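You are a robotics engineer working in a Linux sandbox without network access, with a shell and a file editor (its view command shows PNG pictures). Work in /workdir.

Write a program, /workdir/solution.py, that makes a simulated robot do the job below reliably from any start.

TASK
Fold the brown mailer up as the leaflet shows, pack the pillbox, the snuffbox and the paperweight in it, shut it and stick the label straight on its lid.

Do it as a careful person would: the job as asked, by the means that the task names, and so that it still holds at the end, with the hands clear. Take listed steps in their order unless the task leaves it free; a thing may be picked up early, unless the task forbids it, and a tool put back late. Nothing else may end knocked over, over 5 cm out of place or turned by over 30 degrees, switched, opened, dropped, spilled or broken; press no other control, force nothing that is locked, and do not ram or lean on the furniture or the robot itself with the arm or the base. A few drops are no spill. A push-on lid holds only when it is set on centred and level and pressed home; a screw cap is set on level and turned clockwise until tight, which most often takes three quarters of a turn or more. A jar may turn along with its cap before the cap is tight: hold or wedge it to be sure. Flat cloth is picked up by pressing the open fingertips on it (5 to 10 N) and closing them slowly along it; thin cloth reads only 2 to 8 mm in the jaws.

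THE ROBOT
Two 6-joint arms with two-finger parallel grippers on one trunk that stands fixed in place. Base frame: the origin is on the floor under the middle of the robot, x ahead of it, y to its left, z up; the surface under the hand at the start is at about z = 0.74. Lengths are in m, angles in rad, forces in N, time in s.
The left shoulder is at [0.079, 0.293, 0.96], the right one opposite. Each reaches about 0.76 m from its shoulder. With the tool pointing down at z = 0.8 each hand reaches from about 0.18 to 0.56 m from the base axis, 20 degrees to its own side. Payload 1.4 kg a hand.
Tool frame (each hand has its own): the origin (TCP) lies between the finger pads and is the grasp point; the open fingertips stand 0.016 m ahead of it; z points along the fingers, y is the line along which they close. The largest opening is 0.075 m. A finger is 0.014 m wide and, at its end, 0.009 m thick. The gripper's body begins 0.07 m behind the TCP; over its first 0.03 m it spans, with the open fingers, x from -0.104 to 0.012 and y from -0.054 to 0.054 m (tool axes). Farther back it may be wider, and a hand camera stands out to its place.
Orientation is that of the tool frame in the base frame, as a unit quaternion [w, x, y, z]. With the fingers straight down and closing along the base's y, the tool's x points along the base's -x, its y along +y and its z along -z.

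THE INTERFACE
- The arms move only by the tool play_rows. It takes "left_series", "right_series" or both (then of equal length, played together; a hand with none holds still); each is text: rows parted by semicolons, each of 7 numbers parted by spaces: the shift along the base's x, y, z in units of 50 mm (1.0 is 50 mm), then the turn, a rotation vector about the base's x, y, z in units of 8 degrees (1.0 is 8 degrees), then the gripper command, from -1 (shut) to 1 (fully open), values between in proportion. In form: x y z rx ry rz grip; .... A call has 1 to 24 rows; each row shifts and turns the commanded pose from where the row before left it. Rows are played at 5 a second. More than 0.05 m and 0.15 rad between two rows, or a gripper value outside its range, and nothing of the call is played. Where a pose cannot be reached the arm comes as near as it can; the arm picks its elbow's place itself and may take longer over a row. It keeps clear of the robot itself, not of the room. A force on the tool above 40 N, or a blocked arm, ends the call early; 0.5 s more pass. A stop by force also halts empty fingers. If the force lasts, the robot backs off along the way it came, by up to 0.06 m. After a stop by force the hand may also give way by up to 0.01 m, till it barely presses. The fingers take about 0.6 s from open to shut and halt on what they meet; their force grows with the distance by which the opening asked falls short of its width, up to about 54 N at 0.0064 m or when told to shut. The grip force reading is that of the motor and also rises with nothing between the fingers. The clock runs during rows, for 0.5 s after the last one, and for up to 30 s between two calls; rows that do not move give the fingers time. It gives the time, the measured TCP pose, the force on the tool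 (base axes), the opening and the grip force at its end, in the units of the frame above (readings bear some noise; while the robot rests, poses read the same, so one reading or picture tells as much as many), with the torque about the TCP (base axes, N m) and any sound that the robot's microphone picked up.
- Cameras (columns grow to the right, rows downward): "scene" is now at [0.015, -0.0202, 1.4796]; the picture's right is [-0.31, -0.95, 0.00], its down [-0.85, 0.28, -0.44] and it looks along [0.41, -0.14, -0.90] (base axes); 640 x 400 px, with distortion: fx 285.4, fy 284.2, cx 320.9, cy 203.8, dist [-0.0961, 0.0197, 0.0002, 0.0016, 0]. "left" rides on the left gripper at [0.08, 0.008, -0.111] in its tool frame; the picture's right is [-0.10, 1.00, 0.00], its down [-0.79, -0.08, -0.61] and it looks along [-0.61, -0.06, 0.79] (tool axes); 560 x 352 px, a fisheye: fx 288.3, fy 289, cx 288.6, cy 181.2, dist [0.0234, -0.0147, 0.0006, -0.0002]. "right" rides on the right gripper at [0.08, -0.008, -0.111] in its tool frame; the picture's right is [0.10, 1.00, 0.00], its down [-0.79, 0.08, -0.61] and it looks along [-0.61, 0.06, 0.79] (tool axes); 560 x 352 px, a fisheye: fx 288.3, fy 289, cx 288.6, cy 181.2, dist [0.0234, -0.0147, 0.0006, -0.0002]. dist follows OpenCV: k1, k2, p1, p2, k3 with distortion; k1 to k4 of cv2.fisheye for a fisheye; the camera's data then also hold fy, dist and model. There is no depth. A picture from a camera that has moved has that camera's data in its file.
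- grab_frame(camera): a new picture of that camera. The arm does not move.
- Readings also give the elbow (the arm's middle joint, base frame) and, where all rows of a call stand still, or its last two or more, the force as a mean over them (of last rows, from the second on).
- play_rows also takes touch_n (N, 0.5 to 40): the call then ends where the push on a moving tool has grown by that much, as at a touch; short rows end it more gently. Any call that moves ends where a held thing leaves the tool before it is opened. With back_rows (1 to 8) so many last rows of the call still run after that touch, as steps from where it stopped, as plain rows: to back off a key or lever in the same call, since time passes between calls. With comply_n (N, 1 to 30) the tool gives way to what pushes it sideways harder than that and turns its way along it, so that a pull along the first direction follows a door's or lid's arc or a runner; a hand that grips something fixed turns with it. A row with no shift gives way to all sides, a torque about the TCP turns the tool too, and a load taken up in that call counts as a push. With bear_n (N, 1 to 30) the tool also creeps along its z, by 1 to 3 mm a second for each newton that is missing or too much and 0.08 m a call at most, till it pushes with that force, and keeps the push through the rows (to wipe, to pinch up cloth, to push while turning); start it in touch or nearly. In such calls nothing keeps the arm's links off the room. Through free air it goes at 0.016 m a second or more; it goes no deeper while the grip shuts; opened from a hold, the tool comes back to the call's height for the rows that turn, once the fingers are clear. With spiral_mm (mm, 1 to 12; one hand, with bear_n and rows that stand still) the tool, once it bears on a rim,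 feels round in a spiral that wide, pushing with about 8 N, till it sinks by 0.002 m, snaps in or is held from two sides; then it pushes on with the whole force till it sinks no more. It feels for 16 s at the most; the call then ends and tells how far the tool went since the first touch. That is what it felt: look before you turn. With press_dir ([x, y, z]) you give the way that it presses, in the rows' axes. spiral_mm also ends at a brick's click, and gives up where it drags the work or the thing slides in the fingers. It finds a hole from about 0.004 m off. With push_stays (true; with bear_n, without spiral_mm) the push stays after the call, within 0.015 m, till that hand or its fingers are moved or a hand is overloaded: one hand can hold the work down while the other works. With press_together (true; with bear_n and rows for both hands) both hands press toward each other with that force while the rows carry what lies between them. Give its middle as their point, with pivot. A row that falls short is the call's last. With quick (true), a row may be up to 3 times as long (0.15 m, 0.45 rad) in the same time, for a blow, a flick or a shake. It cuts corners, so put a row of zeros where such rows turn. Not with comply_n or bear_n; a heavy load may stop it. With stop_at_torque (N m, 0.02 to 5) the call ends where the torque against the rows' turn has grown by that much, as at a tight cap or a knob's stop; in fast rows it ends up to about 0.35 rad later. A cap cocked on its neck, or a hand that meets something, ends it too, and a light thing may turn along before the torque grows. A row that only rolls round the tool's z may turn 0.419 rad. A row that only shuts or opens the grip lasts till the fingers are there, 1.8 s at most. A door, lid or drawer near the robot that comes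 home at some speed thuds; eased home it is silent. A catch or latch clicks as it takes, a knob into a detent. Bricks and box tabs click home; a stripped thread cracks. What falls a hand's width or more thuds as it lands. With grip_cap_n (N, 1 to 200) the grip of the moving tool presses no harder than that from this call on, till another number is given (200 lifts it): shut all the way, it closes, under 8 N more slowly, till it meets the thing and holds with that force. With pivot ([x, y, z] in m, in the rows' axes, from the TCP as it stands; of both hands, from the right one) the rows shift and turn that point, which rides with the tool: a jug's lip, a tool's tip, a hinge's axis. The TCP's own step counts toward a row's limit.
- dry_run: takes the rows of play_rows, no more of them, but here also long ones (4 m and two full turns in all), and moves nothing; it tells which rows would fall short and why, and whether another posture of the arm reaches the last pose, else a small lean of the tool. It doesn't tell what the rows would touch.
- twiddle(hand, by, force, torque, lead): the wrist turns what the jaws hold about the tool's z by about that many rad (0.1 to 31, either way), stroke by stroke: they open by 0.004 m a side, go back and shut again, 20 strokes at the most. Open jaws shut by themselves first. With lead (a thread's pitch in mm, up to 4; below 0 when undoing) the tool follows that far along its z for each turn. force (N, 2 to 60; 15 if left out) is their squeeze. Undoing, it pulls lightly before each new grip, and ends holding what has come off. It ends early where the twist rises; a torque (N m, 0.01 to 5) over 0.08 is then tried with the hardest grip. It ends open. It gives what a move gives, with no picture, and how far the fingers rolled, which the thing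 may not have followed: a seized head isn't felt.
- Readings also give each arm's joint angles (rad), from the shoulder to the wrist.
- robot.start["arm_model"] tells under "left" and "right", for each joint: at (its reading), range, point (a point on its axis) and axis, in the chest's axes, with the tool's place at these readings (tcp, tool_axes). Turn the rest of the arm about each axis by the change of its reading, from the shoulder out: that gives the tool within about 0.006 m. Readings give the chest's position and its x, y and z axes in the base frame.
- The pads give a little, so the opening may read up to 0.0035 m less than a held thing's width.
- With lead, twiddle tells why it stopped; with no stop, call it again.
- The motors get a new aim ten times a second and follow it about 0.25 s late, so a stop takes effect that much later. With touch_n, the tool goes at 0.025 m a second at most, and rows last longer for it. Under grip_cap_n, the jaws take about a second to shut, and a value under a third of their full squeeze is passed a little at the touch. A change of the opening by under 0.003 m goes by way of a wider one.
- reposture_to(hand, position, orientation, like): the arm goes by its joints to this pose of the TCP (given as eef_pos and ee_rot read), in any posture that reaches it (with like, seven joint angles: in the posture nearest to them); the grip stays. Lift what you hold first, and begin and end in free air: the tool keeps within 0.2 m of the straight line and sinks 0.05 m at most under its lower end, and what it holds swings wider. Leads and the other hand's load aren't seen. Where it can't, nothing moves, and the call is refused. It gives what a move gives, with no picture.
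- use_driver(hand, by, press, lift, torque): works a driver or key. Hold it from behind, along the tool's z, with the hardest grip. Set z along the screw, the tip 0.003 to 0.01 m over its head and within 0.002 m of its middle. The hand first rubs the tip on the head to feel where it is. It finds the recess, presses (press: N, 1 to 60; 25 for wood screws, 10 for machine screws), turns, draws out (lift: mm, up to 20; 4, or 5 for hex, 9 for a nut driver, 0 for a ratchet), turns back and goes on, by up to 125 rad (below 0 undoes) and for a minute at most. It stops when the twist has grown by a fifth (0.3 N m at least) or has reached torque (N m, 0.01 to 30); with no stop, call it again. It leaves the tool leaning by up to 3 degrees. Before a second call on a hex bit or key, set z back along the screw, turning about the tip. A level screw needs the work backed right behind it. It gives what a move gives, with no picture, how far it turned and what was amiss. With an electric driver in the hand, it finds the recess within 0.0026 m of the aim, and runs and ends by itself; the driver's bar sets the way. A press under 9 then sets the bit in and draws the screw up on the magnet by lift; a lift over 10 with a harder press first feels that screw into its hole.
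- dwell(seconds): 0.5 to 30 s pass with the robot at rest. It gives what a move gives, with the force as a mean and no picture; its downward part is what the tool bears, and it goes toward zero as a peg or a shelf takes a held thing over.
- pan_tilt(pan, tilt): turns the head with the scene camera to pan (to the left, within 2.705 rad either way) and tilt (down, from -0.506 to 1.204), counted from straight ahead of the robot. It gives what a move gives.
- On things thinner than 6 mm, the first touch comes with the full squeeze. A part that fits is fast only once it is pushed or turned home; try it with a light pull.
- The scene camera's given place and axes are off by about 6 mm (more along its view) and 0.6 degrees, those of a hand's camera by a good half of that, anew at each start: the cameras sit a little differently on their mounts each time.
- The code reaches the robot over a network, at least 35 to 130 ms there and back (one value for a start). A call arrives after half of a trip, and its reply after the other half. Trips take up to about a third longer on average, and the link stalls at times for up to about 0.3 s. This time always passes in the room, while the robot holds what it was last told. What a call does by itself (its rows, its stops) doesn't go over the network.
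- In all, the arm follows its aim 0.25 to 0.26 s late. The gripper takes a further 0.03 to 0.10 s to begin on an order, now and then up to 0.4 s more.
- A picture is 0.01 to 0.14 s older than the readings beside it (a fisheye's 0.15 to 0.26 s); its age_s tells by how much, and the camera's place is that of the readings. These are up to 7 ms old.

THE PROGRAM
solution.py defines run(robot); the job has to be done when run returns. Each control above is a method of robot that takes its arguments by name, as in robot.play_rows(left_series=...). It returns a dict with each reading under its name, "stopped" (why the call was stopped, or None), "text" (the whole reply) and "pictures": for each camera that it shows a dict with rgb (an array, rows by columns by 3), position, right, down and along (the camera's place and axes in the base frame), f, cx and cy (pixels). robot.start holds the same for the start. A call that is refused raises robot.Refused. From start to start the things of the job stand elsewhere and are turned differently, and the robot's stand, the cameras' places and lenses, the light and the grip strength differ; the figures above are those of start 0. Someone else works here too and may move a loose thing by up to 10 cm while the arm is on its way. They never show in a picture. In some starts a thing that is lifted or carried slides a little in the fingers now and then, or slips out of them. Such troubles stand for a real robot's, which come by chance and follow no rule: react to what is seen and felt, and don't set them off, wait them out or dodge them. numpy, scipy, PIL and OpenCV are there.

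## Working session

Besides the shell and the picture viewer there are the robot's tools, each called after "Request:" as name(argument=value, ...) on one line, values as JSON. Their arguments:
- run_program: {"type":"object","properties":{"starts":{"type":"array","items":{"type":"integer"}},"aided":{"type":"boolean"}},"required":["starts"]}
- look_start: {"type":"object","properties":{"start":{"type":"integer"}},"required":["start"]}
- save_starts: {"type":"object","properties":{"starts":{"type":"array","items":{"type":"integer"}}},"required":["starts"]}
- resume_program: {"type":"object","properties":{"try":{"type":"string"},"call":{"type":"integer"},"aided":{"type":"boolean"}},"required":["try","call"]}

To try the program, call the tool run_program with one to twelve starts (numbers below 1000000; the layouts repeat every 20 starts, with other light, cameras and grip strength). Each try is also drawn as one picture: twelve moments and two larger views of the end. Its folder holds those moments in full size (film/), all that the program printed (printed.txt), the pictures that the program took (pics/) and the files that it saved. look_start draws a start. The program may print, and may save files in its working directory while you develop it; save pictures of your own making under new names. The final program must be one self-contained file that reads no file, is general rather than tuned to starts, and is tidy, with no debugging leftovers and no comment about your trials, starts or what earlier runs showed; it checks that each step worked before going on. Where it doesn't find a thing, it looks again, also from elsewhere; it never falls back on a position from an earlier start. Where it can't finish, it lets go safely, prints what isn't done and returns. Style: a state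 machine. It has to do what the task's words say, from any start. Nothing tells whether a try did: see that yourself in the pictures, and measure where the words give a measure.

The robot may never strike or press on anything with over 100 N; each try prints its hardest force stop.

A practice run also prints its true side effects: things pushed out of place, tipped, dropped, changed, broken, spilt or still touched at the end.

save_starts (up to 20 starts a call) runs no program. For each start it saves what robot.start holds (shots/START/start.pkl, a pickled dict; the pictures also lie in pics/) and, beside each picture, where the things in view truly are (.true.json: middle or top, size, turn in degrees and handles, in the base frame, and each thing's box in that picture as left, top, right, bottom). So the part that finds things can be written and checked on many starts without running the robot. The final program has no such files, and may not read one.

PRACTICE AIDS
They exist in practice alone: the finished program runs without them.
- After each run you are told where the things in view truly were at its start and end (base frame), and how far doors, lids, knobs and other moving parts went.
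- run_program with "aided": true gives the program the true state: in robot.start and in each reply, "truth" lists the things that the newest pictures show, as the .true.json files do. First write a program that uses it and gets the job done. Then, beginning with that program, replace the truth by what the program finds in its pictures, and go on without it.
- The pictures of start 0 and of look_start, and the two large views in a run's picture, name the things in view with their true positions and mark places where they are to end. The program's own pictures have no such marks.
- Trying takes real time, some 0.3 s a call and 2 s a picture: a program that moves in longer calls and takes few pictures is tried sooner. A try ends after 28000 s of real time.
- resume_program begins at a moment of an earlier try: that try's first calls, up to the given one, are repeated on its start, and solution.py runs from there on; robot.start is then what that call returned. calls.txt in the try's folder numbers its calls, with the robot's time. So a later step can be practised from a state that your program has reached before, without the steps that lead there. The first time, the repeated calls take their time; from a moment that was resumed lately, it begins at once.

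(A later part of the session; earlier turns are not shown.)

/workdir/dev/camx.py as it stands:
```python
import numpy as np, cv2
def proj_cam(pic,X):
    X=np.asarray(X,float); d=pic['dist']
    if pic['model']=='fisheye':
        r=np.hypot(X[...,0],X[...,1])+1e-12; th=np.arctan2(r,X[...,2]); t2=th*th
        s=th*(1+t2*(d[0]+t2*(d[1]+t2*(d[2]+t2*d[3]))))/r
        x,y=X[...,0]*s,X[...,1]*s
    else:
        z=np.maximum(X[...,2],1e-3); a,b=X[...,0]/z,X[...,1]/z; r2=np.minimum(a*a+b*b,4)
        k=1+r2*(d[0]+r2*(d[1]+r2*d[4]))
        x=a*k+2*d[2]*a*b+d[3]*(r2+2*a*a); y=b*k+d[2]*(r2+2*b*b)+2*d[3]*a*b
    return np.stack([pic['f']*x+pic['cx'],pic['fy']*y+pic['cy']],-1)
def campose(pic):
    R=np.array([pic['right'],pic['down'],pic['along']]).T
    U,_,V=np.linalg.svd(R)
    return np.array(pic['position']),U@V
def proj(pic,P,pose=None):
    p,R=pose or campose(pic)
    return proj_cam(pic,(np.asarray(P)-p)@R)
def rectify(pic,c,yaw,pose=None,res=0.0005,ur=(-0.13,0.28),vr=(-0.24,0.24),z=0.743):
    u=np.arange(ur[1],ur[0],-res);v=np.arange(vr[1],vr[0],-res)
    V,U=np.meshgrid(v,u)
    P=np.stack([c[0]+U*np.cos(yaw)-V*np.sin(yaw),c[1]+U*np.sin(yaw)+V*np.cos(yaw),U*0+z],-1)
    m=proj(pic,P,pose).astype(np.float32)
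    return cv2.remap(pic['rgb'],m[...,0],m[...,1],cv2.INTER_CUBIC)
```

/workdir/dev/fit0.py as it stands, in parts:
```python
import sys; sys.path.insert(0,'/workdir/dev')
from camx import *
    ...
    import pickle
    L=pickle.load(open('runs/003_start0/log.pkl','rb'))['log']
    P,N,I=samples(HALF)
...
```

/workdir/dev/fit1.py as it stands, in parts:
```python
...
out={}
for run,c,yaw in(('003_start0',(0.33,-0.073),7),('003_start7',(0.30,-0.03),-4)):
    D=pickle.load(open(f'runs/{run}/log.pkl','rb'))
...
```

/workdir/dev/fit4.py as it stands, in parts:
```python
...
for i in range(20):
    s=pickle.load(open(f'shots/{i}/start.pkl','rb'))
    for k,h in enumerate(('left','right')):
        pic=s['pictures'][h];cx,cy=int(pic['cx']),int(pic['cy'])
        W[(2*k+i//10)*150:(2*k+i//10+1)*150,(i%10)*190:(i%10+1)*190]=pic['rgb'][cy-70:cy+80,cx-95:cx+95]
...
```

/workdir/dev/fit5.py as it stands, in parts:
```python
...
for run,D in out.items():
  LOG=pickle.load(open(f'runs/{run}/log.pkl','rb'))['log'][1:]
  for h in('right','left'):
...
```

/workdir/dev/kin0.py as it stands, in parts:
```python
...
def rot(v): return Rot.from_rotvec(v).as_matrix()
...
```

```bash
cd /workdir
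cat > dev/fing2.py <<'EOF'
from fit0 import *
import pickle
np.set_printoptions(linewidth=220,suppress=True,precision=2)
MOUNT={'left':(np.array([0.08,0.008,-0.111]),rot(np.radians([-28.42,-31.38,91.77]))),'right':(np.array([0.08,-0.008,-0.111]),rot(np.radians([-30.53,-27.71,81.1])))}
L=pickle.load(open('runs/003_start0/log.pkl','rb'))['log'][1:]
def bright(rgb):
    f=rgb.astype(np.float32);return f.mean(2)+2*(f.max(2)-f.min(2))
def rays(pic,px):
    K=np.array([[pic['f'],0,pic['cx']],[0,pic['fy'],pic['cy']],[0,0,1]])
    u=cv2.fisheye.undistortPoints(np.array(px,float)[None]+0.5,K,np.array(pic['dist'],float))[0];return np.c_[u,np.ones(len(u))]
from skimage import measure
EOF
python3 - <<'EOF'
import sys;sys.path.insert(0,'/workdir/dev')
exec(open('/workdir/dev/fing2.py').read().replace('from skimage import measure',''))
ims=[]
for h in('left','right'):
    M=np.mean([l['pic']['rgb'].astype(np.float32) for l in L if l['h']==h],0)
    cx=289
    ims.append(cv2.resize(M[120:240,190:410].astype(np.uint8),None,fx=7,fy=7,interpolation=cv2.INTER_CUBIC))
im=np.vstack(ims).copy()
for x in range(190,410,10): cv2.line(im,((x-190)*7+3,0),((x-190)*7+3,1680),(255,255,0),1) if x%20==0 else 0
for k in(0,1):
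  for y in range(120,240,20): cv2.line(im,(0,k*840+(y-120)*7+3),(1540,k*840+(y-120)*7+3),(255,255,0),1)
Image.fromarray(im).resize((1155,1260)).save('v/a.png')
pic=pickle.load(open('runs/003_start0/log.pkl','rb'))['log'][0]['pic']
p,R=campose(pic);K=np.array([[pic['f'],0,pic['cx']],[0,pic['fy'],pic['cy']],[0,0,1]])
u=cv2.undistortPoints(np.array([[[132,323],[432,228],[518,313]]],float),K,pic['dist'])[:,0]
for z in(0.87,0.893):
  d=np.c_[u,np.ones(3)]@R.T;print(p+d*((z-p[2])/d[:,2])[:,None])
EOF
```

```text
[[ 0.16  0.35  0.87]
 [ 0.16 -0.34  0.87]
 [-0.08 -0.42  0.87]]
[[ 0.15  0.33  0.89]
 [ 0.15 -0.32  0.89]
 [-0.07 -0.41  0.89]]
```

View /workdir/v/a.png

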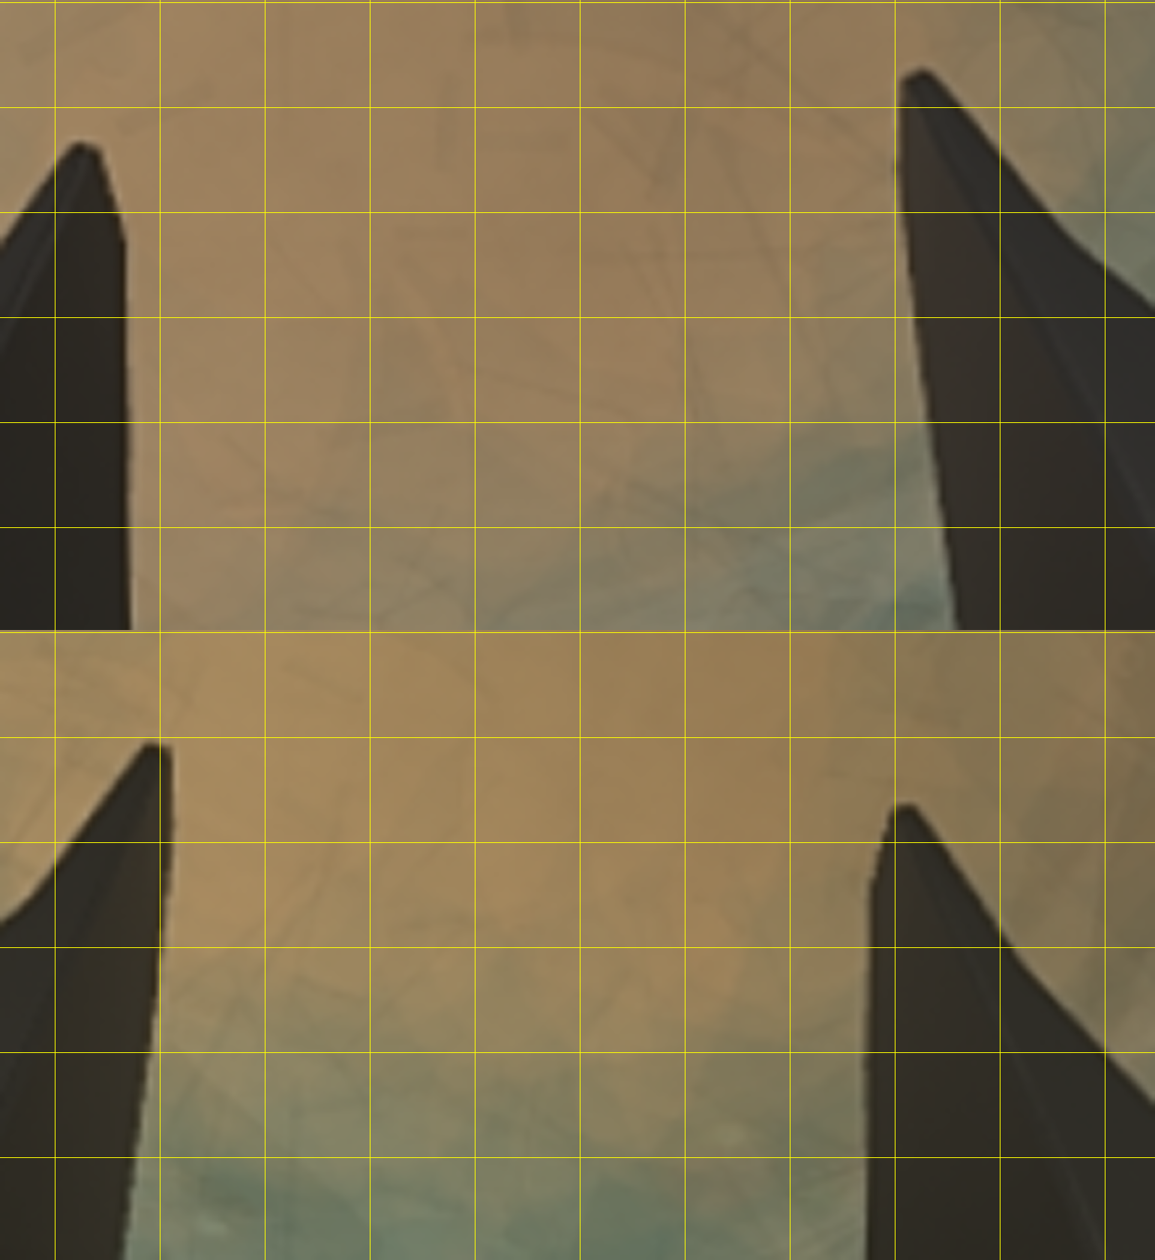

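```bash
cd /workdir; cat > dev/fing3.py <<'EOF'
import sys;sys.path.insert(0,'/workdir/dev')
exec(open('/workdir/dev/fing2.py').read().replace('from skimage import measure',''))
from scipy.ndimage import gaussian_filter
items=[]
for i in range(20):
    s=pickle.load(open(f'shots/{i}/start.pkl','rb'))
    for h in('left','right'): items.append((h,s['pictures'][h],gaussian_filter(bright(s['pictures'][h]['rgb']),0.7),s[h+'_finger_gap']))
for run in('003_start0','003_start7'):
  L=pickle.load(open(f'runs/{run}/log.pkl','rb'))['log'][1:]
  for h in('left','right'): items.append((h,[l for l in L if l['h']==h][0]['pic'],np.mean([bright(l['pic']['rgb']) for l in L if l['h']==h],0),0.075))
def model(y):
    A=np.array([0.004+y[0],0.0025+y[1],0.016]);B=np.array([0.006+y[0],0.009+y[2],-0.005]);C=np.array([-0.011+y[3],0,0.012]);D=np.array([-0.035+y[4],0,-0.018])
    segs=[(A,B,np.linspace(0.2,0.9,12)),(A*[1,0,1],A,np.linspace(.35,.65,4)),(D,C,np.linspace(0,1,12))]
    P=np.vstack([a+t[:,None]*(b-a) for a,b,t in segs]);T=np.vstack([np.tile((b-a)/np.linalg.norm(b-a),(len(t),1)) for a,b,t in segs])
    P[:,1]+=0.0375
    return np.vstack([P,P*[1,-1,1]]),np.vstack([T,-T*[1,-1,1]])
def pr(it,x,P):
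    h,pic=it[:2];return proj(pic,P,(MOUNT[h][0]+x[:3],rot(x[3:])@MOUNT[h][1]))-0.5
def meas(it,x,y,rng):
    P,T=model(y);a=pr(it,x,P);t=pr(it,x,P+T*1e-4)-a;t/=np.linalg.norm(t,axis=1)[:,None];n=np.c_[t[:,1],-t[:,0]]
    s=np.arange(-rng-1,rng+1.01,0.25);S=a[:,None]+s[None,:,None]*n[:,None]
    v=map_coordinates(it[2],[S[...,1],S[...,0]],order=1);g=v[:,8:]-v[:,:-8];k=g.argmax(1)
    return a+n*s[k+4][:,None],n,g.max(1)>8
y=np.zeros(5);X=np.zeros((len(items),6))
for j,it in enumerate(items):
    P,T=model(y);a=pr(it,X[j],P);t=pr(it,X[j],P+T*1e-4)-a;t/=np.linalg.norm(t,axis=1)[:,None];n=np.c_[t[:,1],-t[:,0]]
    best=-1e9
    for dx in np.arange(-9,9.1,1.5):
      for dy in np.arange(-9,9.1,1):
        for dz in np.arange(-12,12.1,3):
          x=np.r_[MOUNT[it[0]][1]@[dy,dx,dz]/1000,0,0,0];a=pr(it,x,P)
          sc=np.clip(map_coordinates(it[2],(a+2*n).T[::-1],order=1)-map_coordinates(it[2],(a-2*n).T[::-1],order=1),-30,30).sum()
          if sc>best: best=sc;X[j]=x
sig=np.r_[[0.004]*3,[0.005]*3]
for rng in(5,4,3,2,2):
    M=[meas(it,X[j],y,rng) for j,it in enumerate(items)]
    def f(z):
        y=z[:5];X=z[5:].reshape(-1,6);P,T=model(y)
        return np.concatenate([y/0.01]+[np.r_[((pr(it,X[j],P)-M[j][0])*M[j][1]).sum(1)*M[j][2]/0.7,X[j]/sig] for j,it in enumerate(items)])
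    r=least_squares(f,np.r_[y,X.ravel()],loss='soft_l1',x_scale=0.003,max_nfev=5);y=r.x[:5];X=r.x[5:].reshape(-1,6)
    print(y*1000,np.median(np.abs(r.fun))*0.7)
print('left',X[:40:2].mean(0)*1000,X[:40:2].std(0)*1000,'right',X[1:40:2].mean(0)*1000,X[1:40:2].std(0)*1000)
print(X[[0,1,14,15,40,41,42,43]]*1000)
EOF
python3 dev/fing3.py
```

```text
[ 1.26  1.35 -5.04  2.5   4.34] 0.4075291512087623
[ 1.06  0.53 -3.41  2.34  4.4 ] 0.2900170319350228
[ 1.06  0.88 -3.61  2.1   4.86] 0.18276371023849267
[ 1.11  1.04 -3.43  2.89  5.67] 0.1890240823146311
[ 1.06  1.07 -3.4   3.05  5.57] 0.21353384944681858
left [-0.5  -0.73  0.44 -3.83  0.2   1.75] [2.58 1.71 3.25 1.83 0.87 1.81] right [ 0.45  0.95 -1.4   0.56 -0.25 -0.2 ] [3.16 1.75 4.49 1.96 0.81 3.16]
[[-6.13  0.44  4.93 -4.21 -1.38  0.54]
 [ 4.97 -1.61 -7.12  0.78 -0.09  0.76]
 [-4.3  -1.85  6.07 -3.78  0.3   0.25]
 [ 3.08 -0.21 -2.55  4.76 -0.52 -3.67]
 [-6.08  0.63  4.94 -2.61 -1.48  0.79]
 [ 5.1  -1.6  -7.07  0.19 -0.45  1.31]
 [-4.13 -1.76  6.61 -2.58 -1.03 -0.32]
 [ 3.02 -0.33 -2.33  3.27 -0.4  -3.56]]
```

```bash
cd /workdir
cat > src/a_base.py <<'EOF'
"""Fold a roll-end mailer, pack three things in it, shut it and label it."""
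import cv2
import numpy as np
from scipy.ndimage import gaussian_filter, map_coordinates
from scipy.optimize import least_squares
from scipy.spatial.transform import Rotation

TABLE_Z = 0.74
MM = 0.001
HANDS = ('left', 'right')
SIDE = {'left': 1, 'right': -1}
OTHER = {'left': 'right', 'right': 'left'}
EX, EY, EZ = np.eye(3)


class Failure(Exception):
    """A step that could not be done."""


# ---------------------------------------------------------------- geometry

def unit(v):
    v = np.asarray(v, float)
    return v / np.linalg.norm(v, axis=-1, keepdims=True)


def turn(vector):
    """Rotation matrix of a rotation vector."""
    return cv2.Rodrigues(np.asarray(vector, float))[0]


def turn_vector(matrix):
    return Rotation.from_matrix(matrix).as_rotvec()


def about(axis, degrees):
    return turn(np.asarray(axis, float) * np.radians(degrees))


def sind(degrees):
    return np.sin(np.radians(degrees))


def cosd(degrees):
    return np.cos(np.radians(degrees))


def wrap(degrees, period=360.0):
    return (degrees + period / 2) % period - period / 2


class Pose:
    """A rigid placement: position p and axes R (columns)."""

    def __init__(self, p=(0, 0, 0), R=np.eye(3)):
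        self.p = np.array(p, float)
        self.R = np.array(R, float)

    @classmethod
    def level(cls, x, y, yaw, z=TABLE_Z):
        return cls((x, y, z), about(EZ, yaw))

    @property
    def yaw(self):
        return float(np.degrees(np.arctan2(self.R[1, 0], self.R[0, 0])))

    def __mul__(self, other):
        return Pose(self.p + self.R @ other.p, self.R @ other.R)

    def inverse(self):
        return Pose(-self.R.T @ self.p, self.R.T)

    def apply(self, points):
        return np.asarray(points, float) @ self.R.T + self.p

    def local(self, points):
        return (np.asarray(points, float) - self.p) @ self.R

    def nudged(self, step):
        """Shifted by step[:3] and turned by step[3:], both in the outer axes."""
        return Pose(self.p + step[:3], turn(step[3:6]) @ self.R)

    def shifted(self, shift):
        return Pose(self.p + shift, self.R)

    def step_to(self, other):
        return np.r_[other.p - self.p, turn_vector(other.R @ self.R.T)]


DOWN = np.diag([-1.0, 1.0, -1.0])


def attitude(yaw=0.0, lean=0.0, towards=0.0):
    """Tool axes: fingers down, turned by yaw, then the hand leaned over towards a bearing."""
    return about((-sind(towards), cosd(towards), 0), lean) @ about(EZ, yaw) @ DOWN


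# -------------------------------------------------------------------- arms

JOINTS = [0, 1, 3, 4, 5, 6]
TIP = Pose((0, 0, 0.016))
OPENING = 0.075
LINK_MASS = np.array([1.3, 1.0, 0.5, 0.4, 0.7])
JOINT_FLEX = np.array([0, 0.0005, 0, 0.009, 0.004, 0])
JOINT_PLAY = np.array([0, 0, 0, 0.0011, 0.002, 0.0008])
ERROR_SPREAD = np.r_[[0.015] * 3, [0.015] * 3, 0.02, 0.015, 0.015, 0.07, 0.035, 0.035, [0.001] * 3, [0.005] * 3]


class Arm:
    """One arm's kinematics, as read and as it really is. All poses are those of the fingertips."""

    def __init__(self, hand, start):
        model, chest = start['arm_model'][hand], np.array(start['chest position'])
        self.hand = hand
        self.home = np.array(model['at'])[JOINTS]
        self.limits = np.array(model['range'])[JOINTS]
        self.points = np.array(model['point'])[JOINTS] + chest
        self.axes = unit(np.array(model['axis'])[JOINTS])
        axes = Rotation.from_matrix(np.array(model['tool_axes']).T).as_matrix()
        self.home_tip = Pose(np.array(model['tcp']) + chest, axes) * TIP
        self.given_mount = self.home_tip.inverse() * picture_pose(start['pictures'][hand])
        self.mount = self.given_mount
        self.errors = np.zeros(len(ERROR_SPREAD))
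        self.sightings = []

    def chain(self, q):
        """Tip pose, joint points and joint axes of the ideal arm."""
        R, t = np.eye(3), np.zeros(3)
        points, axes = np.empty((6, 3)), np.empty((6, 3))
        for j in range(6):
            points[j], axes[j] = R @ self.points[j] + t, R @ self.axes[j]
            R = R @ turn(self.axes[j] * (q[j] - self.home[j]))
            t = points[j] - R @ self.points[j]
        return Pose(t, R) * self.home_tip, points, axes

    def read_pose(self, q):
        return self.chain(q)[0]

    def sag(self, q):
        """How far the joints give under the arm's own weight."""
        tip, points, axes = self.chain(q)
        centres = np.vstack([(points[1:-1] + points[2:]) / 2, tip.apply((-0.04, 0, -0.126))])
        torque = np.zeros(6)
        for j in range(1, 6):
            lever = LINK_MASS[j - 1:] @ (centres[j - 1:] - points[j])
            torque[j] = 9.81 * (axes[j, 1] * lever[0] - axes[j, 0] * lever[1])
        return JOINT_FLEX * torque + JOINT_PLAY * np.tanh(torque / 0.05)

    def true_pose(self, q, errors=None, sag=None):
        e = self.errors if errors is None else errors
        tilt = turn(e[3:6])
        base = Pose(e[:3] + self.points[0] - tilt @ self.points[0], tilt)
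        sag = self.sag(q) if sag is None else sag
        return base * self.read_pose(q + e[6:12] + sag) * Pose(e[12:15], turn(e[15:18]))

    def solve(self, goal, q, true=True, margin=0.02):
        """Joint readings that put the tip at the goal, and what is left over (m)."""
        q = np.array(q, float)
        weight = np.array([1, 1, 1, 0.15, 0.15, 0.15])
        for _ in range(40):
            tip, points, axes = self.chain(q)
            miss = (self.true_pose(q) if true else tip).step_to(goal) * weight
            if np.linalg.norm(miss) < 2e-5:
                break
            J = np.vstack([np.cross(axes, tip.p - points).T, 0.15 * axes.T])
            step = np.linalg.solve(J.T @ J + 1e-5 * np.eye(6), J.T @ miss)
            step *= min(1.0, 0.4 / np.abs(step).max())
            q = np.clip(q + step, self.limits[:, 0] + margin, self.limits[:, 1] - margin)
        return q, float(np.linalg.norm(miss))

    def calibrate(self):
        """Fit the arm's errors to all camera poses that were measured so far."""
        sags = [self.sag(q) for q, _, _ in self.sightings]

        def residuals(errors):
            parts = [errors / ERROR_SPREAD]
            for (q, camera, weight), sag in zip(self.sightings, sags):
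                parts.append(weight @ camera.step_to(self.true_pose(q, errors, sag) * self.mount))
            return np.concatenate(parts)

        fit = least_squares(residuals, self.errors, x_scale=ERROR_SPREAD, max_nfev=8)
        self.errors = fit.x
        return np.sqrt(np.mean(fit.fun[len(ERROR_SPREAD):].reshape(-1, 6) ** 2, axis=1))


# ----------------------------------------------------------------- cameras

def picture_pose(picture):
    axes = np.array([picture['right'], picture['down'], picture['along']]).T
    return Pose(picture['position'], Rotation.from_matrix(axes).as_matrix())


class View:
    """A picture with its lens and the pose of its camera."""

    def __init__(self, picture, pose, name):
        self.rgb = np.asarray(picture['rgb'])
        self.height, self.width = self.rgb.shape[:2]
        self.focal = np.array([picture['f'], picture.get('fy', picture['f'])], float)
        self.centre = np.array([picture['cx'], picture['cy']], float) - 0.5
        self.dist = np.array(picture.get('dist', np.zeros(5)), float)
        self.fisheye = picture.get('model') == 'fisheye'
        self.pose, self.name = pose, name
        self.hidden = np.zeros((self.height, self.width), bool)
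        smooth = gaussian_filter(self.rgb.astype(np.float32), (0.5, 0.5, 0))
        self.light = smooth.sum(axis=2) + 12
        self.warmth = smooth[..., 0] - smooth[..., 1]
        self.red = self.warmth / self.light
        self.yellow = (smooth[..., 1] - smooth[..., 2]) / self.light
        self.card = (self.red > 0.04) & (self.red < 0.17) & (self.yellow > 0.035) & (self.yellow < 0.2)
        self.table = (self.red < -0.06) & (self.yellow < 0.13)

    def project(self, points, pose=None):
        X = (pose or self.pose).local(points)
        d = self.dist
        if self.fisheye:
            r = np.hypot(X[..., 0], X[..., 1]) + 1e-12
            angle = np.arctan2(r, X[..., 2])
            a2 = angle * angle
            xy = X[..., :2] * (angle * (1 + a2 * (d[0] + a2 * (d[1] + a2 * (d[2] + a2 * d[3])))) / r)[..., None]
        else:
            z = np.maximum(X[..., 2], 1e-3)
            a, b = X[..., 0] / z, X[..., 1] / z
            r2 = np.minimum(a * a + b * b, 4)
            k = 1 + r2 * (d[0] + r2 * (d[1] + r2 * d[4]))
            xy = np.stack([a * k + 2 * d[2] * a * b + d[3] * (r2 + 2 * a * a),
                           b * k + d[2] * (r2 + 2 * b * b) + 2 * d[3] * a * b], axis=-1)
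        return xy * self.focal + self.centre

    def rays(self, pixels):
        K = np.array([[self.focal[0], 0, self.centre[0]], [0, self.focal[1], self.centre[1]], [0, 0, 1]])
        undistort = cv2.fisheye.undistortPoints if self.fisheye else cv2.undistortPoints
        xy = undistort(np.asarray(pixels, float).reshape(-1, 1, 2), K, self.dist).reshape(-1, 2)
        return unit(np.c_[xy, np.ones(len(xy))]) @ self.pose.R.T

    def on_level(self, pixels, z):
        """Where the rays of these pixels meet the level plane at height z."""
        rays = self.rays(pixels)
        return self.pose.p + rays * ((z - self.pose.p[2]) / rays[:, 2])[:, None]

    def sample(self, image, pixels, outside=0.0):
        return map_coordinates(np.asarray(image, np.float32), [pixels[..., 1], pixels[..., 0]], order=1, cval=outside)

    def normals(self, points, tangents, pose=None):
        """Pixels of edge points, and the unit normals of their edges in the picture."""
        pixels = self.project(points, pose)
        along = self.project(points + 1e-4 * tangents, pose) - pixels
        along /= np.linalg.norm(along, axis=1, keepdims=True) + 1e-12
        return pixels, np.c_[along[:, 1], -along[:, 0]]


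def finger_outline():
    """Points and tangents of the open fingers' outline as a hand's own camera sees it."""
    corner, knee = np.array([5.1, 3.5, 0]), np.array([7.1, 5.6, -21])
    edges = [(corner, knee, np.linspace(0.2, 0.9, 12)),
             (corner * (1, 0, 1), corner, np.linspace(0.35, 0.65, 4)),
             (np.array([-29.4, 0, -34]), np.array([-8, 0, -4]), np.linspace(0, 1, 12))]
    points = np.vstack([a + t[:, None] * (b - a) for a, b, t in edges]) * MM + (0, OPENING / 2, 0)
    tangents = np.vstack([np.tile(unit(b - a), (len(t), 1)) for a, b, t in edges])
    return np.vstack([points, points * (1, -1, 1)]), np.vstack([tangents, tangents * (-1, 1, -1)])


def fit_mount(views, given):
    """The camera's real place on its hand, from where the dark open fingers show in its pictures."""
    view = views[0]
    contrast = np.mean([v.rgb.mean(axis=2) + 2.0 * np.ptp(v.rgb, axis=2) for v in views], axis=0)
    contrast = gaussian_filter(contrast, 0.6)
    points, tangents = finger_outline()
    _, normals = view.normals(points, tangents, given)

    def score(step):
        pixels = view.project(points, given.nudged(step))
        rise = view.sample(contrast, pixels + 2 * normals) - view.sample(contrast, pixels - 2 * normals)
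        return np.clip(rise, -30, 30).sum()

    step = max((np.r_[given.R @ (a, b, c) * MM, 0, 0, 0] for a in np.arange(-9, 9.1, 1)
                for b in np.arange(-9, 9.1, 1.5) for c in np.arange(-15, 15.1, 3)), key=score)
    spread = np.r_[[0.004] * 3, [0.005] * 3]
    for reach in (4, 3, 2):
        pixels, normals = view.normals(points, tangents, given.nudged(step))
        offsets = np.arange(-reach - 1, reach + 1.01, 0.25)
        profile = view.sample(contrast, pixels[:, None] + offsets[:, None] * normals[:, None])
        rise = profile[:, 8:] - profile[:, :-8]
        found = pixels + normals * offsets[rise.argmax(axis=1) + 4][:, None]
        weight = (rise.max(axis=1) > 8) / 0.7
        step = least_squares(
            lambda s: np.r_[((view.project(points, given.nudged(s)) - found) * normals).sum(axis=1) * weight, s / spread],
            step, loss='soft_l1', x_scale=spread).x
    return given.nudged(step)
EOF
cat > src/b_rig.py <<'EOF'


# ------------------------------------------------------------------ motion

ROW_TIME = 0.2
ROWS_PER_CALL = 24


class Rig:
    """Moves the two hands through true poses and takes pictures with true camera poses."""

    def __init__(self, robot):
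        self.robot = robot
        self.reply = robot.start
        self.arms = {hand: Arm(hand, robot.start) for hand in HANDS}
        self.aim = {hand: self.arms[hand].home.copy() for hand in HANDS}
        self.gap = {hand: OPENING for hand in HANDS}
        self.scene_error = Pose()

    def joints(self, hand):
        arm = self.arms[hand]
        w, x, y, z = self.reply[hand + '_ee_rot']
        tip = Pose(self.reply[hand + '_eef_pos'], Rotation.from_quat([x, y, z, w]).as_matrix()) * TIP
        return arm.solve(tip, np.array(self.reply[hand + '_joint angles'])[JOINTS], true=False, margin=-0.1)[0]

    def tip(self, hand):
        """Where the fingertips are."""
        return self.arms[hand].true_pose(self.joints(hand))

    def aimed(self, hand):
        """Where the fingertips are told to be."""
        return self.arms[hand].true_pose(self.aim[hand])

    def opening(self, hand):
        return self.reply[hand + '_finger_gap']

    def line(self, hand, poses, speed=0.08, spin=35.0):
        """Joint rows along straight legs through the poses. A leg may be (pose, opening)."""
        arm, q, gap, here, rows = self.arms[hand], self.aim[hand], self.gap[hand], self.aimed(hand), []
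        for leg in poses:
            goal, goal_gap = leg if isinstance(leg, tuple) else (leg, gap)
            step = here.step_to(goal)
            seconds = max(np.linalg.norm(step[:3]) / speed, np.degrees(np.linalg.norm(step[3:])) / spin)
            count = max(1, int(np.ceil(seconds / ROW_TIME - 1e-6)))
            for k in range(1, count + 1):
                q, miss = arm.solve(here.nudged(step * k / count), q)
                if miss > 0.002:
                    raise Failure(f'the {hand} hand cannot reach {goal.p.round(3)}')
                rows.append((q, gap + (goal_gap - gap) * k / count))
            here, gap = goal, goal_gap
        return rows

    def swing(self, hand, goal, gap=None):
        """Joint rows that take the hand to the goal by turning all joints evenly."""
        arm, first = self.arms[hand], self.aim[hand]
        last, miss = arm.solve(goal, first)
        if miss > 0.002:
            last, miss = arm.solve(goal, arm.home)
        if miss > 0.002:
            raise Failure(f'the {hand} hand cannot reach {goal.p.round(3)}')
        poses = [arm.read_pose(first + (last - first) * t) for t in np.linspace(0, 1, 9)]
        steps = np.array([a.step_to(b) for a, b in zip(poses, poses[1:])]) * 8
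        count = int(max(np.linalg.norm(steps[:, :3], axis=1).max() / 0.04,
                        np.linalg.norm(steps[:, 3:], axis=1).max() / 0.13)) + 1
        gap = self.gap[hand] if gap is None else gap
        return [(first + (last - first) * k / count, gap) for k in range(1, count + 1)]

    def series(self, hand, rows):
        arm, lines = self.arms[hand], []
        here = arm.read_pose(self.aim[hand]) * TIP.inverse()
        for q, gap in rows:
            there = arm.read_pose(q) * TIP.inverse()
            step = here.step_to(there)
            numbers = np.r_[step[:3] / 0.05, np.degrees(step[3:]) / 8, np.clip(2 * gap / OPENING - 1, -1, 1)]
            lines.append(' '.join(f'{n:.5f}' for n in numbers))
            here = there
        return '; '.join(lines)

    def play(self, rows, **options):
        """Play {hand: rows} together. Tells whether all of them were played."""
        length = max(len(r) for r in rows.values())
        rows = {hand: r + [r[-1]] * (length - len(r)) for hand, r in rows.items()}
        for first in range(0, length, ROWS_PER_CALL):
            part = {hand: r[first:first + ROWS_PER_CALL] for hand, r in rows.items()}
            series = {hand + '_series': self.series(hand, r) for hand, r in part.items()}
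            self.reply = self.robot.play_rows(**series, **options)
            cut_short = bool(self.reply['stopped']) or 'short' in self.reply['text']
            for hand, r in part.items():
                self.aim[hand], self.gap[hand] = r[-1]
                if cut_short:
                    self.aim[hand] = self.joints(hand)
            if cut_short:
                return False
        return True

    def move(self, hand, poses, speed=0.08, spin=35.0, **options):
        return self.play({hand: self.line(hand, poses, speed, spin)}, **options)

    def grip(self, hand, gap, **options):
        return self.play({hand: [(self.aim[hand], gap)]}, **options)

    def look(self, camera):
        picture = self.robot.grab_frame(camera=camera)['pictures'][camera]
        given = picture_pose(picture)
        if camera == 'scene':
            return View(picture, given * self.scene_error, camera)
        arm = self.arms[camera]
        q = arm.solve(given * arm.given_mount.inverse(), self.joints(camera), true=False, margin=-0.1)[0]
        view = View(picture, arm.true_pose(q) * arm.mount, camera)
        view.joints = q
        return view
EOF
cat > src/c_blank.py <<'EOF'


# ---------------------------------------------------------- the flat blank

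CARD = 2.8 * MM
BLANK_EDGES = [[(256.2, 0), (256.2, 61)], [(235, 82.9), (211, 82.9)],
               [(198.9, 91), (184.5, 133.6), (152.3, 133.6), (132.4, 121.2)],
               [(104.5, 99), (103.6, 118.7), (88.6, 142.9), (58, 142.9)],
               [(48.9, 158), (46.3, 213.9), (13, 213.9)], [(-13, 213.9), (-46.3, 213.9), (-48.9, 158)],
               [(-58, 142.9), (-88.6, 142.9), (-103.6, 118.7), (-104.5, 99)], [(-106.7, 93), (-106.7, 13)]]
BLANK_HALF = [(256, 68), (242, 83), (207, 85), (199, 88), (184, 134), (152, 134), (108, 96), (104, 119), (89, 143),
              (53, 143), (49, 154), (46, 214), (-46, 214), (-49, 154), (-53, 143), (-89, 143), (-104, 119), (-107, 95)]
BLANK_SHAPE = np.array(BLANK_HALF + [(u, -v) for u, v in BLANK_HALF[::-1]]) * MM


def blank_outline():
    """Points along the blank's cut edges, with their outward directions."""
    points, outward = [], []
    for chain in BLANK_EDGES:
        chain = np.array(chain, float)
        for a, b in zip(chain, chain[1:]):
            count, along = int(np.linalg.norm(b - a) / 4), unit(b - a)
            for t in (np.arange(count) + 0.5) / count:
                u, v = a + t * (b - a)
                points += [(u, v, 0), (u, -v, 0)]
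                outward += [(along[1], -along[0], 0), (along[1], along[0], 0)]
    return np.array(points) * MM, np.array(outward)


def search_blank(view, around, reach, yaws):
    """The level pose near `around` at which the blank's shape fits the picture best, and how well."""
    cell, half = 0.003, 0.29
    size = int(2 * half / cell)
    ticks = np.arange(-reach - half, reach + half, cell)
    grid = np.stack([*np.meshgrid(around.p[0] + ticks, around.p[1] + ticks), np.full((len(ticks),) * 2, TABLE_Z)], -1)
    evidence = view.sample(view.card * 1.0 - view.table, view.project(grid))
    best = (-np.inf, None)
    for yaw in yaws:
        shape = np.zeros((size, size), np.uint8)
        corners = (BLANK_SHAPE @ about(EZ, yaw)[:2, :2].T + half) / cell
        cv2.fillPoly(shape, [np.round(corners * 8).astype(np.int32)], 1, shift=3)
        rim = cv2.dilate(shape, np.ones((17, 17), np.uint8))
        scores = cv2.matchTemplate(evidence, 2.0 * shape.astype(np.float32) - rim, cv2.TM_CCORR) / rim.sum()
        _, score, _, (column, row) = cv2.minMaxLoc(scores)
        if score > best[0]:
            best = score, Pose.level(around.p[0] - reach + column * cell, around.p[1] - reach + row * cell, yaw)
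    return best[1], best[0]


def card_edges(view, pixels, normals, reach):
    """Along each normal, the offset at which card gives way to table, and whether it does."""
    offsets = np.arange(-reach - 4, reach + 4.1, 0.5)
    spots = pixels[:, None] + offsets[:, None] * normals[:, None]
    warmth, red = view.sample(view.warmth, spots, np.nan), view.sample(view.red, spots, np.nan)
    fits = (red[:, :-12] > 0.04) & (red[:, :-12] < 0.17) & (red[:, 12:] < -0.06)
    strength = np.where(fits, warmth[:, 4:-8] - warmth[:, 8:-4] - 0.3 * np.abs(offsets[6:-6]), -np.inf)
    first = np.nan_to_num(strength, nan=-np.inf).argmax(axis=1)
    window = np.take_along_axis(warmth, first[:, None] + np.arange(13), axis=1)
    share = (window - window[:, -1:]) / np.maximum(window[:, :1] - window[:, -1:], 1)
    found = offsets[first] + 0.5 * (share.sum(axis=1) - 0.5)
    return found, fits.any(axis=1) & np.isfinite(found)


def camera_from_blank(view, blank, camera, reaches=(12, 8, 5, 3, 3), spread=(0.02, 0.06)):
    """The camera's pose by the flat blank's outline, with the weight matrix of that measure."""
    points, outward = blank_outline()
    points, outward = blank.apply(points), outward @ blank.R.T
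    facing = ((camera.p - points) * outward).sum(axis=1) > 0
    points[:, 2] += np.where(facing, 0.5 * MM, 2.1 * MM)
    step, spread = np.zeros(6), np.repeat(spread, 3)
    for reach in reaches:
        pose = camera.nudged(step)
        pixels, normals = view.normals(points, np.cross(outward, EZ), pose)
        normals *= np.sign(((view.project(points + MM * outward, pose) - pixels) * normals).sum(axis=1))[:, None]
        offsets, seen = card_edges(view, pixels, normals, reach)
        if seen.sum() < 70:
            return None, None
        found = (pixels + offsets[:, None] * normals)[seen]

        def residuals(s):
            misses = ((view.project(points[seen], camera.nudged(s)) - found) * normals[seen]).sum(axis=1)
            return np.r_[misses, s / spread * 0.5]

        fit = least_squares(residuals, step, loss='cauchy', f_scale=reach / 6, x_scale=spread)
        step = fit.x
    if np.median(np.abs(fit.fun[:-6])) > 0.4:
        return None, None
    doubt = np.linalg.inv(fit.jac.T @ fit.jac / 0.25) + np.diag([0.0005] * 3 + [0.001] * 3) ** 2
    return camera.nudged(step), np.linalg.cholesky(np.linalg.inv(doubt)).T
EOF
cat > dev/build.py <<'EOF'
import sys,glob
parts=sorted(glob.glob('/workdir/src/*.py'))+sys.argv[1:]
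open('/workdir/solution.py','w').write(''.join(open(p).read() for p in parts))
compile(open('/workdir/solution.py').read(),'solution.py','exec')
EOF
cat > dev/t1.py <<'EOF'
import sys,pickle,json,time;sys.path.insert(0,'/workdir')
from solution import *
np.set_printoptions(linewidth=200,suppress=True,precision=3)
for i in range(20):
    s=pickle.load(open(f'shots/{i}/start.pkl','rb'));pic=s['pictures']['scene']
    T={t['name']:t for t in json.load(open(f'shots/{i}/pics/000_scene.true.json'))['things']}
    v=View(pic,picture_pose(pic),'scene');t0=time.time()
    b,sc=search_blank(v,Pose.level(0.33,0,0),0.25,np.arange(-45,46,3))
    t=T.get('brown mailer',dict(centre=[0,0],yaw=0))
    cam,W=camera_from_blank(v,b,v.pose,(5,3,3))
    print(i,round(sc,2),(b.p[:2]-t['centre'][:2])*1000,round(b.yaw-t['yaw']-90),None if cam is None else v.pose.step_to(cam)*1000,round(time.time()-t0,1),np.median(v.red[v.card]).round(3),np.median(v.yellow[v.card]).round(3),np.median(v.red[v.table]).round(3),np.median(v.yellow[v.table]).round(3))
EOF
python3 dev/build.py; python3 dev/t1.py
```

```text
0 0.91 [-1.  3.] -1 [  6.3     8.253  -7.184  -5.678   2.123 -15.601] 0.8 0.077 0.092 -0.108 0.025
1 0.69 [-3. -7.] 2 [ -7.559 -12.021   9.298   1.739  -5.2    25.933] 0.7 0.075 0.089 -0.108 0.029
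2 0.8 [7. 2.] -1 [  4.405   1.818  -1.037   1.823   1.663 -10.951] 0.6 0.08 0.094 -0.112 0.028
3 0.89 [3. 0.] -1 [ -2.034   8.886   7.55   -0.614   0.535 -18.558] 0.6 0.079 0.095 -0.112 0.028
4 0.71 [-6.  6.] 0 [-3.201 -1.086  1.079 -0.6   -4.322  1.395] 0.7 0.057 0.072 -0.101 0.039
5 0.76 [3. 0.] 1 [-1.975  0.628 -1.512  0.545 -4.96  -3.63 ] 0.5 0.072 0.096 -0.117 0.027
6 0.71 [ 4. -5.] 2 [  1.406 -11.974   0.111   5.852   1.765  27.793] 0.5 0.047 0.077 -0.099 0.058
7 0.83 [  8. -10.] 1 [ 4.571 -9.366 -6.461  2.361  0.66  16.83 ] 0.6 0.064 0.091 -0.117 0.02
8 0.84 [-3.  6.] -2 [  7.394  10.474  -9.927  -4.139  -2.41  -28.301] 0.7 0.082 0.108 -0.107 0.047
9 0.79 [ -3. -10.] 0 [ -0.97   -1.71  -10.656  -0.146  -9.73   13.211] 0.6 0.047 0.057 -0.096 0.036
10 0.91 [14.  0.] -1 [ 3.982  2.918  4.365 -0.232  4.187 -9.344] 0.7 0.08 0.097 -0.107 0.032
11 0.78 [ 6. -3.] -1 [ -2.126   4.801   8.765   1.561  -0.258 -12.886] 0.6 0.074 0.096 -0.121 0.027
12 0.83 [ 2. -1.] 0 [-4.167 -4.04   8.799  3.568 -1.595  0.93 ] 0.5 0.047 0.059 -0.099 0.036
13 0.69 [4. 3.] 1 [ 2.314  2.237  7.247 -8.942  3.188  9.242] 0.6 0.064 0.09 -0.122 0.016
14 0.53 [4. 5.] 0 [-3.186  6.176  6.986 -4.842 -0.097 -7.388] 0.6 0.056 0.08 -0.122 0.004
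15 0.84 [3. 8.] -1 [  5.833  18.162  -9.176 -14.048  -0.514 -20.526] 0.6 0.056 0.09 -0.129 0.017
16 0.91 [-10. -24.] -1 [ -5.428 -13.672  -2.865  18.996  -9.341  -1.781] 0.5 0.052 0.047 -0.089 0.024
17 0.79 [-1.  2.] 1 [ 2.61  -3.527 -7.25  -1.012 -2.298 14.416] 0.5 0.062 0.091 -0.125 0.018
18 0.79 [5. 8.] 1 [ 4.918  1.493  1.447 -4.845  3.513  9.526] 0.6 0.047 0.055 -0.097 0.031
19 0.74 [ 8. -9.] 0 [ 3.789 -5.665 10.944  3.759 10.289  9.212] 0.6 0.086 0.098 -0.107 0.036
```

```bash
cd /workdir; sed -i 's/self.card = (self.red > 0.04) & (self.red < 0.17) & (self.yellow > 0.035)/self.card = (self.red > 0.025) \& (self.red < 0.17) \& (self.yellow > 0.03)/; s/self.table = (self.red < -0.06)/self.table = (self.red < -0.05)/' src/a_base.py
sed -i 's/fits = (red\[:, :-12\] > 0.04) & (red\[:, :-12\] < 0.17) & (red\[:, 12:\] < -0.06)/fits = (red[:, :-12] > 0.025) \& (red[:, :-12] < 0.17) \& (red[:, 12:] < -0.05)/' src/c_blank.py
cat > dev/harness.py <<'EOF'


# ---- DEV HARNESS
import pickle, os, time, traceback
np.set_printoptions(linewidth=200, suppress=True, precision=1)
class Spy:
    def __init__(s, robot, n=0): s.r=robot; s.start=robot.start; s.Refused=robot.Refused; s.n=n; s.truth={}
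    def __getattr__(s, name):
        def call(**k):
            s.n+=1
            r=getattr(s.r,name)(**k)
            if r.get('truth') and name!='dry_run': s.truth={t['name'].replace('brown mailer ',''):t for t in r['truth']}
            if name=='play_rows':
                ex=[l for l in r['text'].split('\n') if not l.startswith(('left_','right_','clock','chest','head','left joints','right joints'))]
                if ex or r['stopped']: print('   [call %d]'%s.n,r['stopped'],ex)
            return r
        return call
def checkpoint(rig, name, **kw):
    robot=rig.robot; rig.robot=None
    rig.reply={k:v for k,v in rig.reply.items() if k!='pictures'}
    pickle.dump(dict(rig=rig.__dict__|{'arms':{h:a.__dict__|{'sightings':[]} for h,a in rig.arms.items()}},n=robot.n,kw=kw),open(name+'.pkl','wb'))
    rig.robot=robot; print('CHECKPOINT',name,'call',robot.n)
def restore(robot, path):
    d=pickle.load(open(path,'rb')); rig=Rig.__new__(Rig); rig.__dict__.update(d['rig'])
    for h in HANDS:
        a=Arm.__new__(Arm); a.__dict__.update(rig.arms[h]); rig.arms[h]=a
    rig.robot=Spy(robot,d['n']); return rig,d['kw']
def _mkpose(p,R): return Pose(p,R)
import sys, types
_m=types.ModuleType('devmod'); _m._mkpose=_mkpose; _mkpose.__module__='devmod'; sys.modules['devmod']=_m
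Pose.__reduce__=lambda s:(_mkpose,(s.p,s.R))
SHORT={'right':'R','left':'L','outer':'o','inner':'i','wall':'','top':'t','front':'F','back':'B','ear':'e','lid':'lid','wing':'w','tuck':'tuck','flap':''}
def angles(rig):
    T=rig.robot.truth
    s=' '.join('%s=%d'%(''.join(SHORT.get(w,w) for w in n.split()),t['now']) for n,t in sorted(T.items()) if 'now' in t and abs(t['now'])>=1)
    m=T.get('brown mailer')
    return s+(' | box %s %d t%d'%((np.array(m['centre'])*1000).astype(int),m['yaw']+90,m['tilt']) if m else '')
def truebox(rig):
    m=rig.robot.truth['brown mailer']; return Pose.level(m['centre'][0],m['centre'][1],m['yaw']+90)
def report(rig,box,tag,hands=HANDS):
    print(tag,*['%s %s F%s'%(h[0],box.local(rig.tip(h).p)*1000,np.array(rig.reply[h+'_wrist_force'])@box.R) for h in hands],'|',angles(rig))
EOF
cat > src/d_calib.py <<'EOF'


# ------------------------------------------------------------- calibration

PARK = {'left': Pose((0.24, 0.40, 0.97), DOWN), 'right': Pose((0.24, -0.40, 0.97), DOWN)}
CALIBRATION_VIEWS = [(0, 0, 0, 0.30), (45, 25, -90, 0.27), (90, 0, 0, 0.29), (70, 30, 180, 0.25),
                     (0, 30, -90, 0.25), (-60, 30, -120, 0.26), (-70, 10, -90, 0.28), (0, 20, 90, 0.27)]


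def looking_at(hand, target, yaw, lean, towards, distance):
    """The tip pose that has the target in its camera's view; angles are given for the right hand."""
    R = attitude(-SIDE[hand] * yaw, lean, -SIDE[hand] * towards)
    return Pose(target - R @ (np.array([-0.42, 0, 0.907]) * distance + (0.08, 0, -0.127)), R)


def calibrate_hand(rig, hand, blank):
    arm, views = rig.arms[hand], []
    target = blank.apply((0.05, 0.04 * SIDE[hand], 0))
    target[0] = max(target[0], 0.35)
    for spec in CALIBRATION_VIEWS:
        pose = looking_at(hand, target, *spec)
        pose.p[0] = max(pose.p[0], 0.28)
        rig.play({hand: rig.swing(hand, pose, OPENING)})
        rig.grip(hand, OPENING)
        view = rig.look(hand)
        views.append(view)
        seen, _ = search_blank(view, blank, 0.045, blank.yaw + np.arange(-8, 9, 2))
        camera, weight = camera_from_blank(view, blank, blank * seen.inverse() * view.pose)
        if camera is not None:
            print(hand,spec,view.pose.step_to(camera)*1000)
            arm.sightings.append((view.joints, camera, weight))
            arm.calibrate()
    arm.mount = fit_mount(views, arm.given_mount)
    print(arm.given_mount.step_to(arm.mount)*1000, arm.calibrate(), arm.errors*1000)
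EOF
cat > dev/e0.py <<'EOF'
def run(robot):
    rig=Rig(Spy(robot))
    rig.play({h:rig.swing(h,PARK[h]) for h in HANDS})
    v=rig.look('scene')
    blank=truebox(rig)
    for h in HANDS:
        calibrate_hand(rig,h,blank)
        rig.play({h:rig.swing(h,PARK[h])})
    v=rig.look('scene')
    cam,_=camera_from_blank(v,blank,v.pose,(8,5,3,3),(0.006,0.01))
    rig.scene_error=v.pose.inverse()*cam
    checkpoint(rig,'cal',box=blank)
    print(os.listdir('/workdir'))
EOF
python3 dev/build.py dev/harness.py dev/e0.py
```

```text
(no output)
```

Request:
run_program(starts=[16], aided=true)

```text
start 16: the program crashed; ended at 28 s after 23 calls; force stops 0; side effects: none; picture: runs/006_start16/film.png
truly, at the start (base frame, m): brown mailer middle [0.369, -0.034, 0.741], turned -101.0 degrees; pillbox middle [0.295, 0.306, 0.751], turned -124.0 degrees; brown mailer inside top [0.373, -0.035, 0.743], turned -101.0 degrees; snuffbox middle [0.502, 0.289, 0.751], turned -43.0 degrees; paperweight middle [0.364, 0.264, 0.751], turned -109.0 degrees; label middle [0.346, -0.382, 0.815], turned -68.0 degrees; label feeder middle [0.388, -0.365, 0.777], turned -68.0 degrees; brown mailer left front ear middle [0.316, 0.096, 0.741], turned to -0.0 degrees (shut 90.0, open 0.0); brown mailer left inner wall middle [0.406, 0.149, 0.741], turned to -0.0 degrees (shut 90.0, open 0.0); brown mailer left wall top middle [0.4, 0.12, 0.741], turned to -0.0 degrees (shut 90.0, open 0.0); brown mailer left outer wall middle [0.394, 0.09, 0.741], turned to -0.0 degrees (shut 90.0, open 0.0); brown mailer front wall middle [0.292, -0.018, 0.741], turned to 0.0 degrees (shut 90.0, open 0.0); brown mailer left back ear middle [0.469, 0.066, 0.741], turned to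 0.0 degrees (shut 90.0, open 0.0); brown mailer right inner wall middle [0.333, -0.217, 0.741], turned to 0.0 degrees (shut 90.0, open 0.0); brown mailer back wall middle [0.447, -0.049, 0.741], turned to -0.0 degrees (shut 90.0, open 0.0); brown mailer right wall top middle [0.339, -0.188, 0.741], turned to -0.0 degrees (shut 90.0, open 0.0)
truly, at the end (base frame, m): brown mailer middle [0.369, -0.034, 0.741], turned -101.0 degrees; pillbox middle [0.295, 0.306, 0.751], turned -124.0 degrees; brown mailer inside top [0.373, -0.035, 0.743], turned -101.0 degrees; snuffbox middle [0.502, 0.289, 0.751], turned -43.0 degrees; paperweight middle [0.364, 0.264, 0.751], turned -109.0 degrees; label middle [0.346, -0.382, 0.815], turned -68.0 degrees; brown mailer back wall middle [0.447, -0.049, 0.741], turned to -0.0 degrees (shut 90.0, open 0.0); brown mailer left back ear middle [0.469, 0.066, 0.741], turned to 0.0 degrees (shut 90.0, open 0.0); brown mailer left outer wall middle [0.394, 0.09, 0.741], turned to -0.0 degrees (shut 90.0, open 0.0); brown mailer front wall middle [0.292, -0.018, 0.741], turned to 0.0 degrees (shut 90.0, open 0.0); brown mailer lid middle [0.523, -0.064, 0.741], turned to -0.0 degrees (shut 90.0, open 0.0); brown mailer left wall top middle [0.4, 0.12, 0.741], turned to -0.0 degrees (shut 90.0, open 0.0); brown mailer left lid wing middle [0.544, 0.04, 0.741], turned to 0.0 degrees (shut 90.0, open 0.0); brown mailer left front ear middle [0.316, 0.096, 0.741], turned to -0.0 degrees (shut 90.0, open 0.0); brown mailer right back ear middle [0.422, -0.164, 0.741], turned to 0.0 degrees (shut 90.0, open 0.0); brown mailer right outer wall middle [0.345, -0.157, 0.741], turned to -0.0 degrees (shut 90.0, open 0.0)
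truly, parts that move: brown mailer left front ear turns from 90 (shut) to 0 (open) degrees: -0 at the start, -0 to -0 on the way, -0 at the end; brown mailer left inner wall turns from 90 (shut) to 0 (open) degrees: -0 at the start, -0 to -0 on the way, -0 at the end; brown mailer left wall top turns from 90 (shut) to 0 (open) degrees: -0 at the start, -0 to -0 on the way, -0 at the end; brown mailer left outer wall turns from 90 (shut) to 0 (open) degrees: -0 at the start, -0 to -0 on the way, -0 at the end; brown mailer front wall turns from 90 (shut) to 0 (open) degrees: 0 at the start, 0 to 0 on the way, 0 at the end; brown mailer left back ear turns from 90 (shut) to 0 (open) degrees: 0 at the start, 0 to 0 on the way, 0 at the end; brown mailer right inner wall turns from 90 (shut) to 0 (open) degrees: 0 at the start, 0 to 0 on the way, 0 at the end; brown mailer back wall turns from 90 (shut) to 0 (open) degrees: -0 at the start, -0 to -0 on the way, -0 at the end
left (0, 0, 0, 0.3) [ 1.  -0.8 -1.4 23.3 -6.3 16.2]
left (45, 25, -90, 0.27) [ 0.8 -1.  -1.1  0.8 -2.9 -2.2]
left (90, 0, 0, 0.29) [ 1.5  1.5 -0.6 -4.1 -3.2  3.9]
left (70, 30, 180, 0.25) [-0.  -0.5  0.9  3.4 -1.1  2.3]
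left (0, 30, -90, 0.25) [-0.5 -0.4  0.4  0.5 -1.  -2.8]
left (-60, 30, -120, 0.26) [ 0.3  1.5  0.3 -0.1 -1.9  2. ]
left (-70, 10, -90, 0.28) [-0.3 -0.5  0.3  2.8  0.2  1.7]
Traceback (most recent call last):
  File "solution.py", line 571, in run
    calibrate_hand(rig,h,blank)
    ~~~~~~~~~~~~~~^^^^^^^^^^^^^
  File "solution.py", line 512, in calibrate_hand
    rig.play({hand: rig.swing(hand, pose, OPENING)})
                    ~~~~~~~~~^^^^^^^^^^^^^^^^^^^^^
  File "solution.py", line 349, in swing
    raise Failure(f'the {hand} hand cannot reach {goal.p.round(3)}')
<run_path>.Failure: the left hand cannot reach [ 0.4 -0.   0.9]
```

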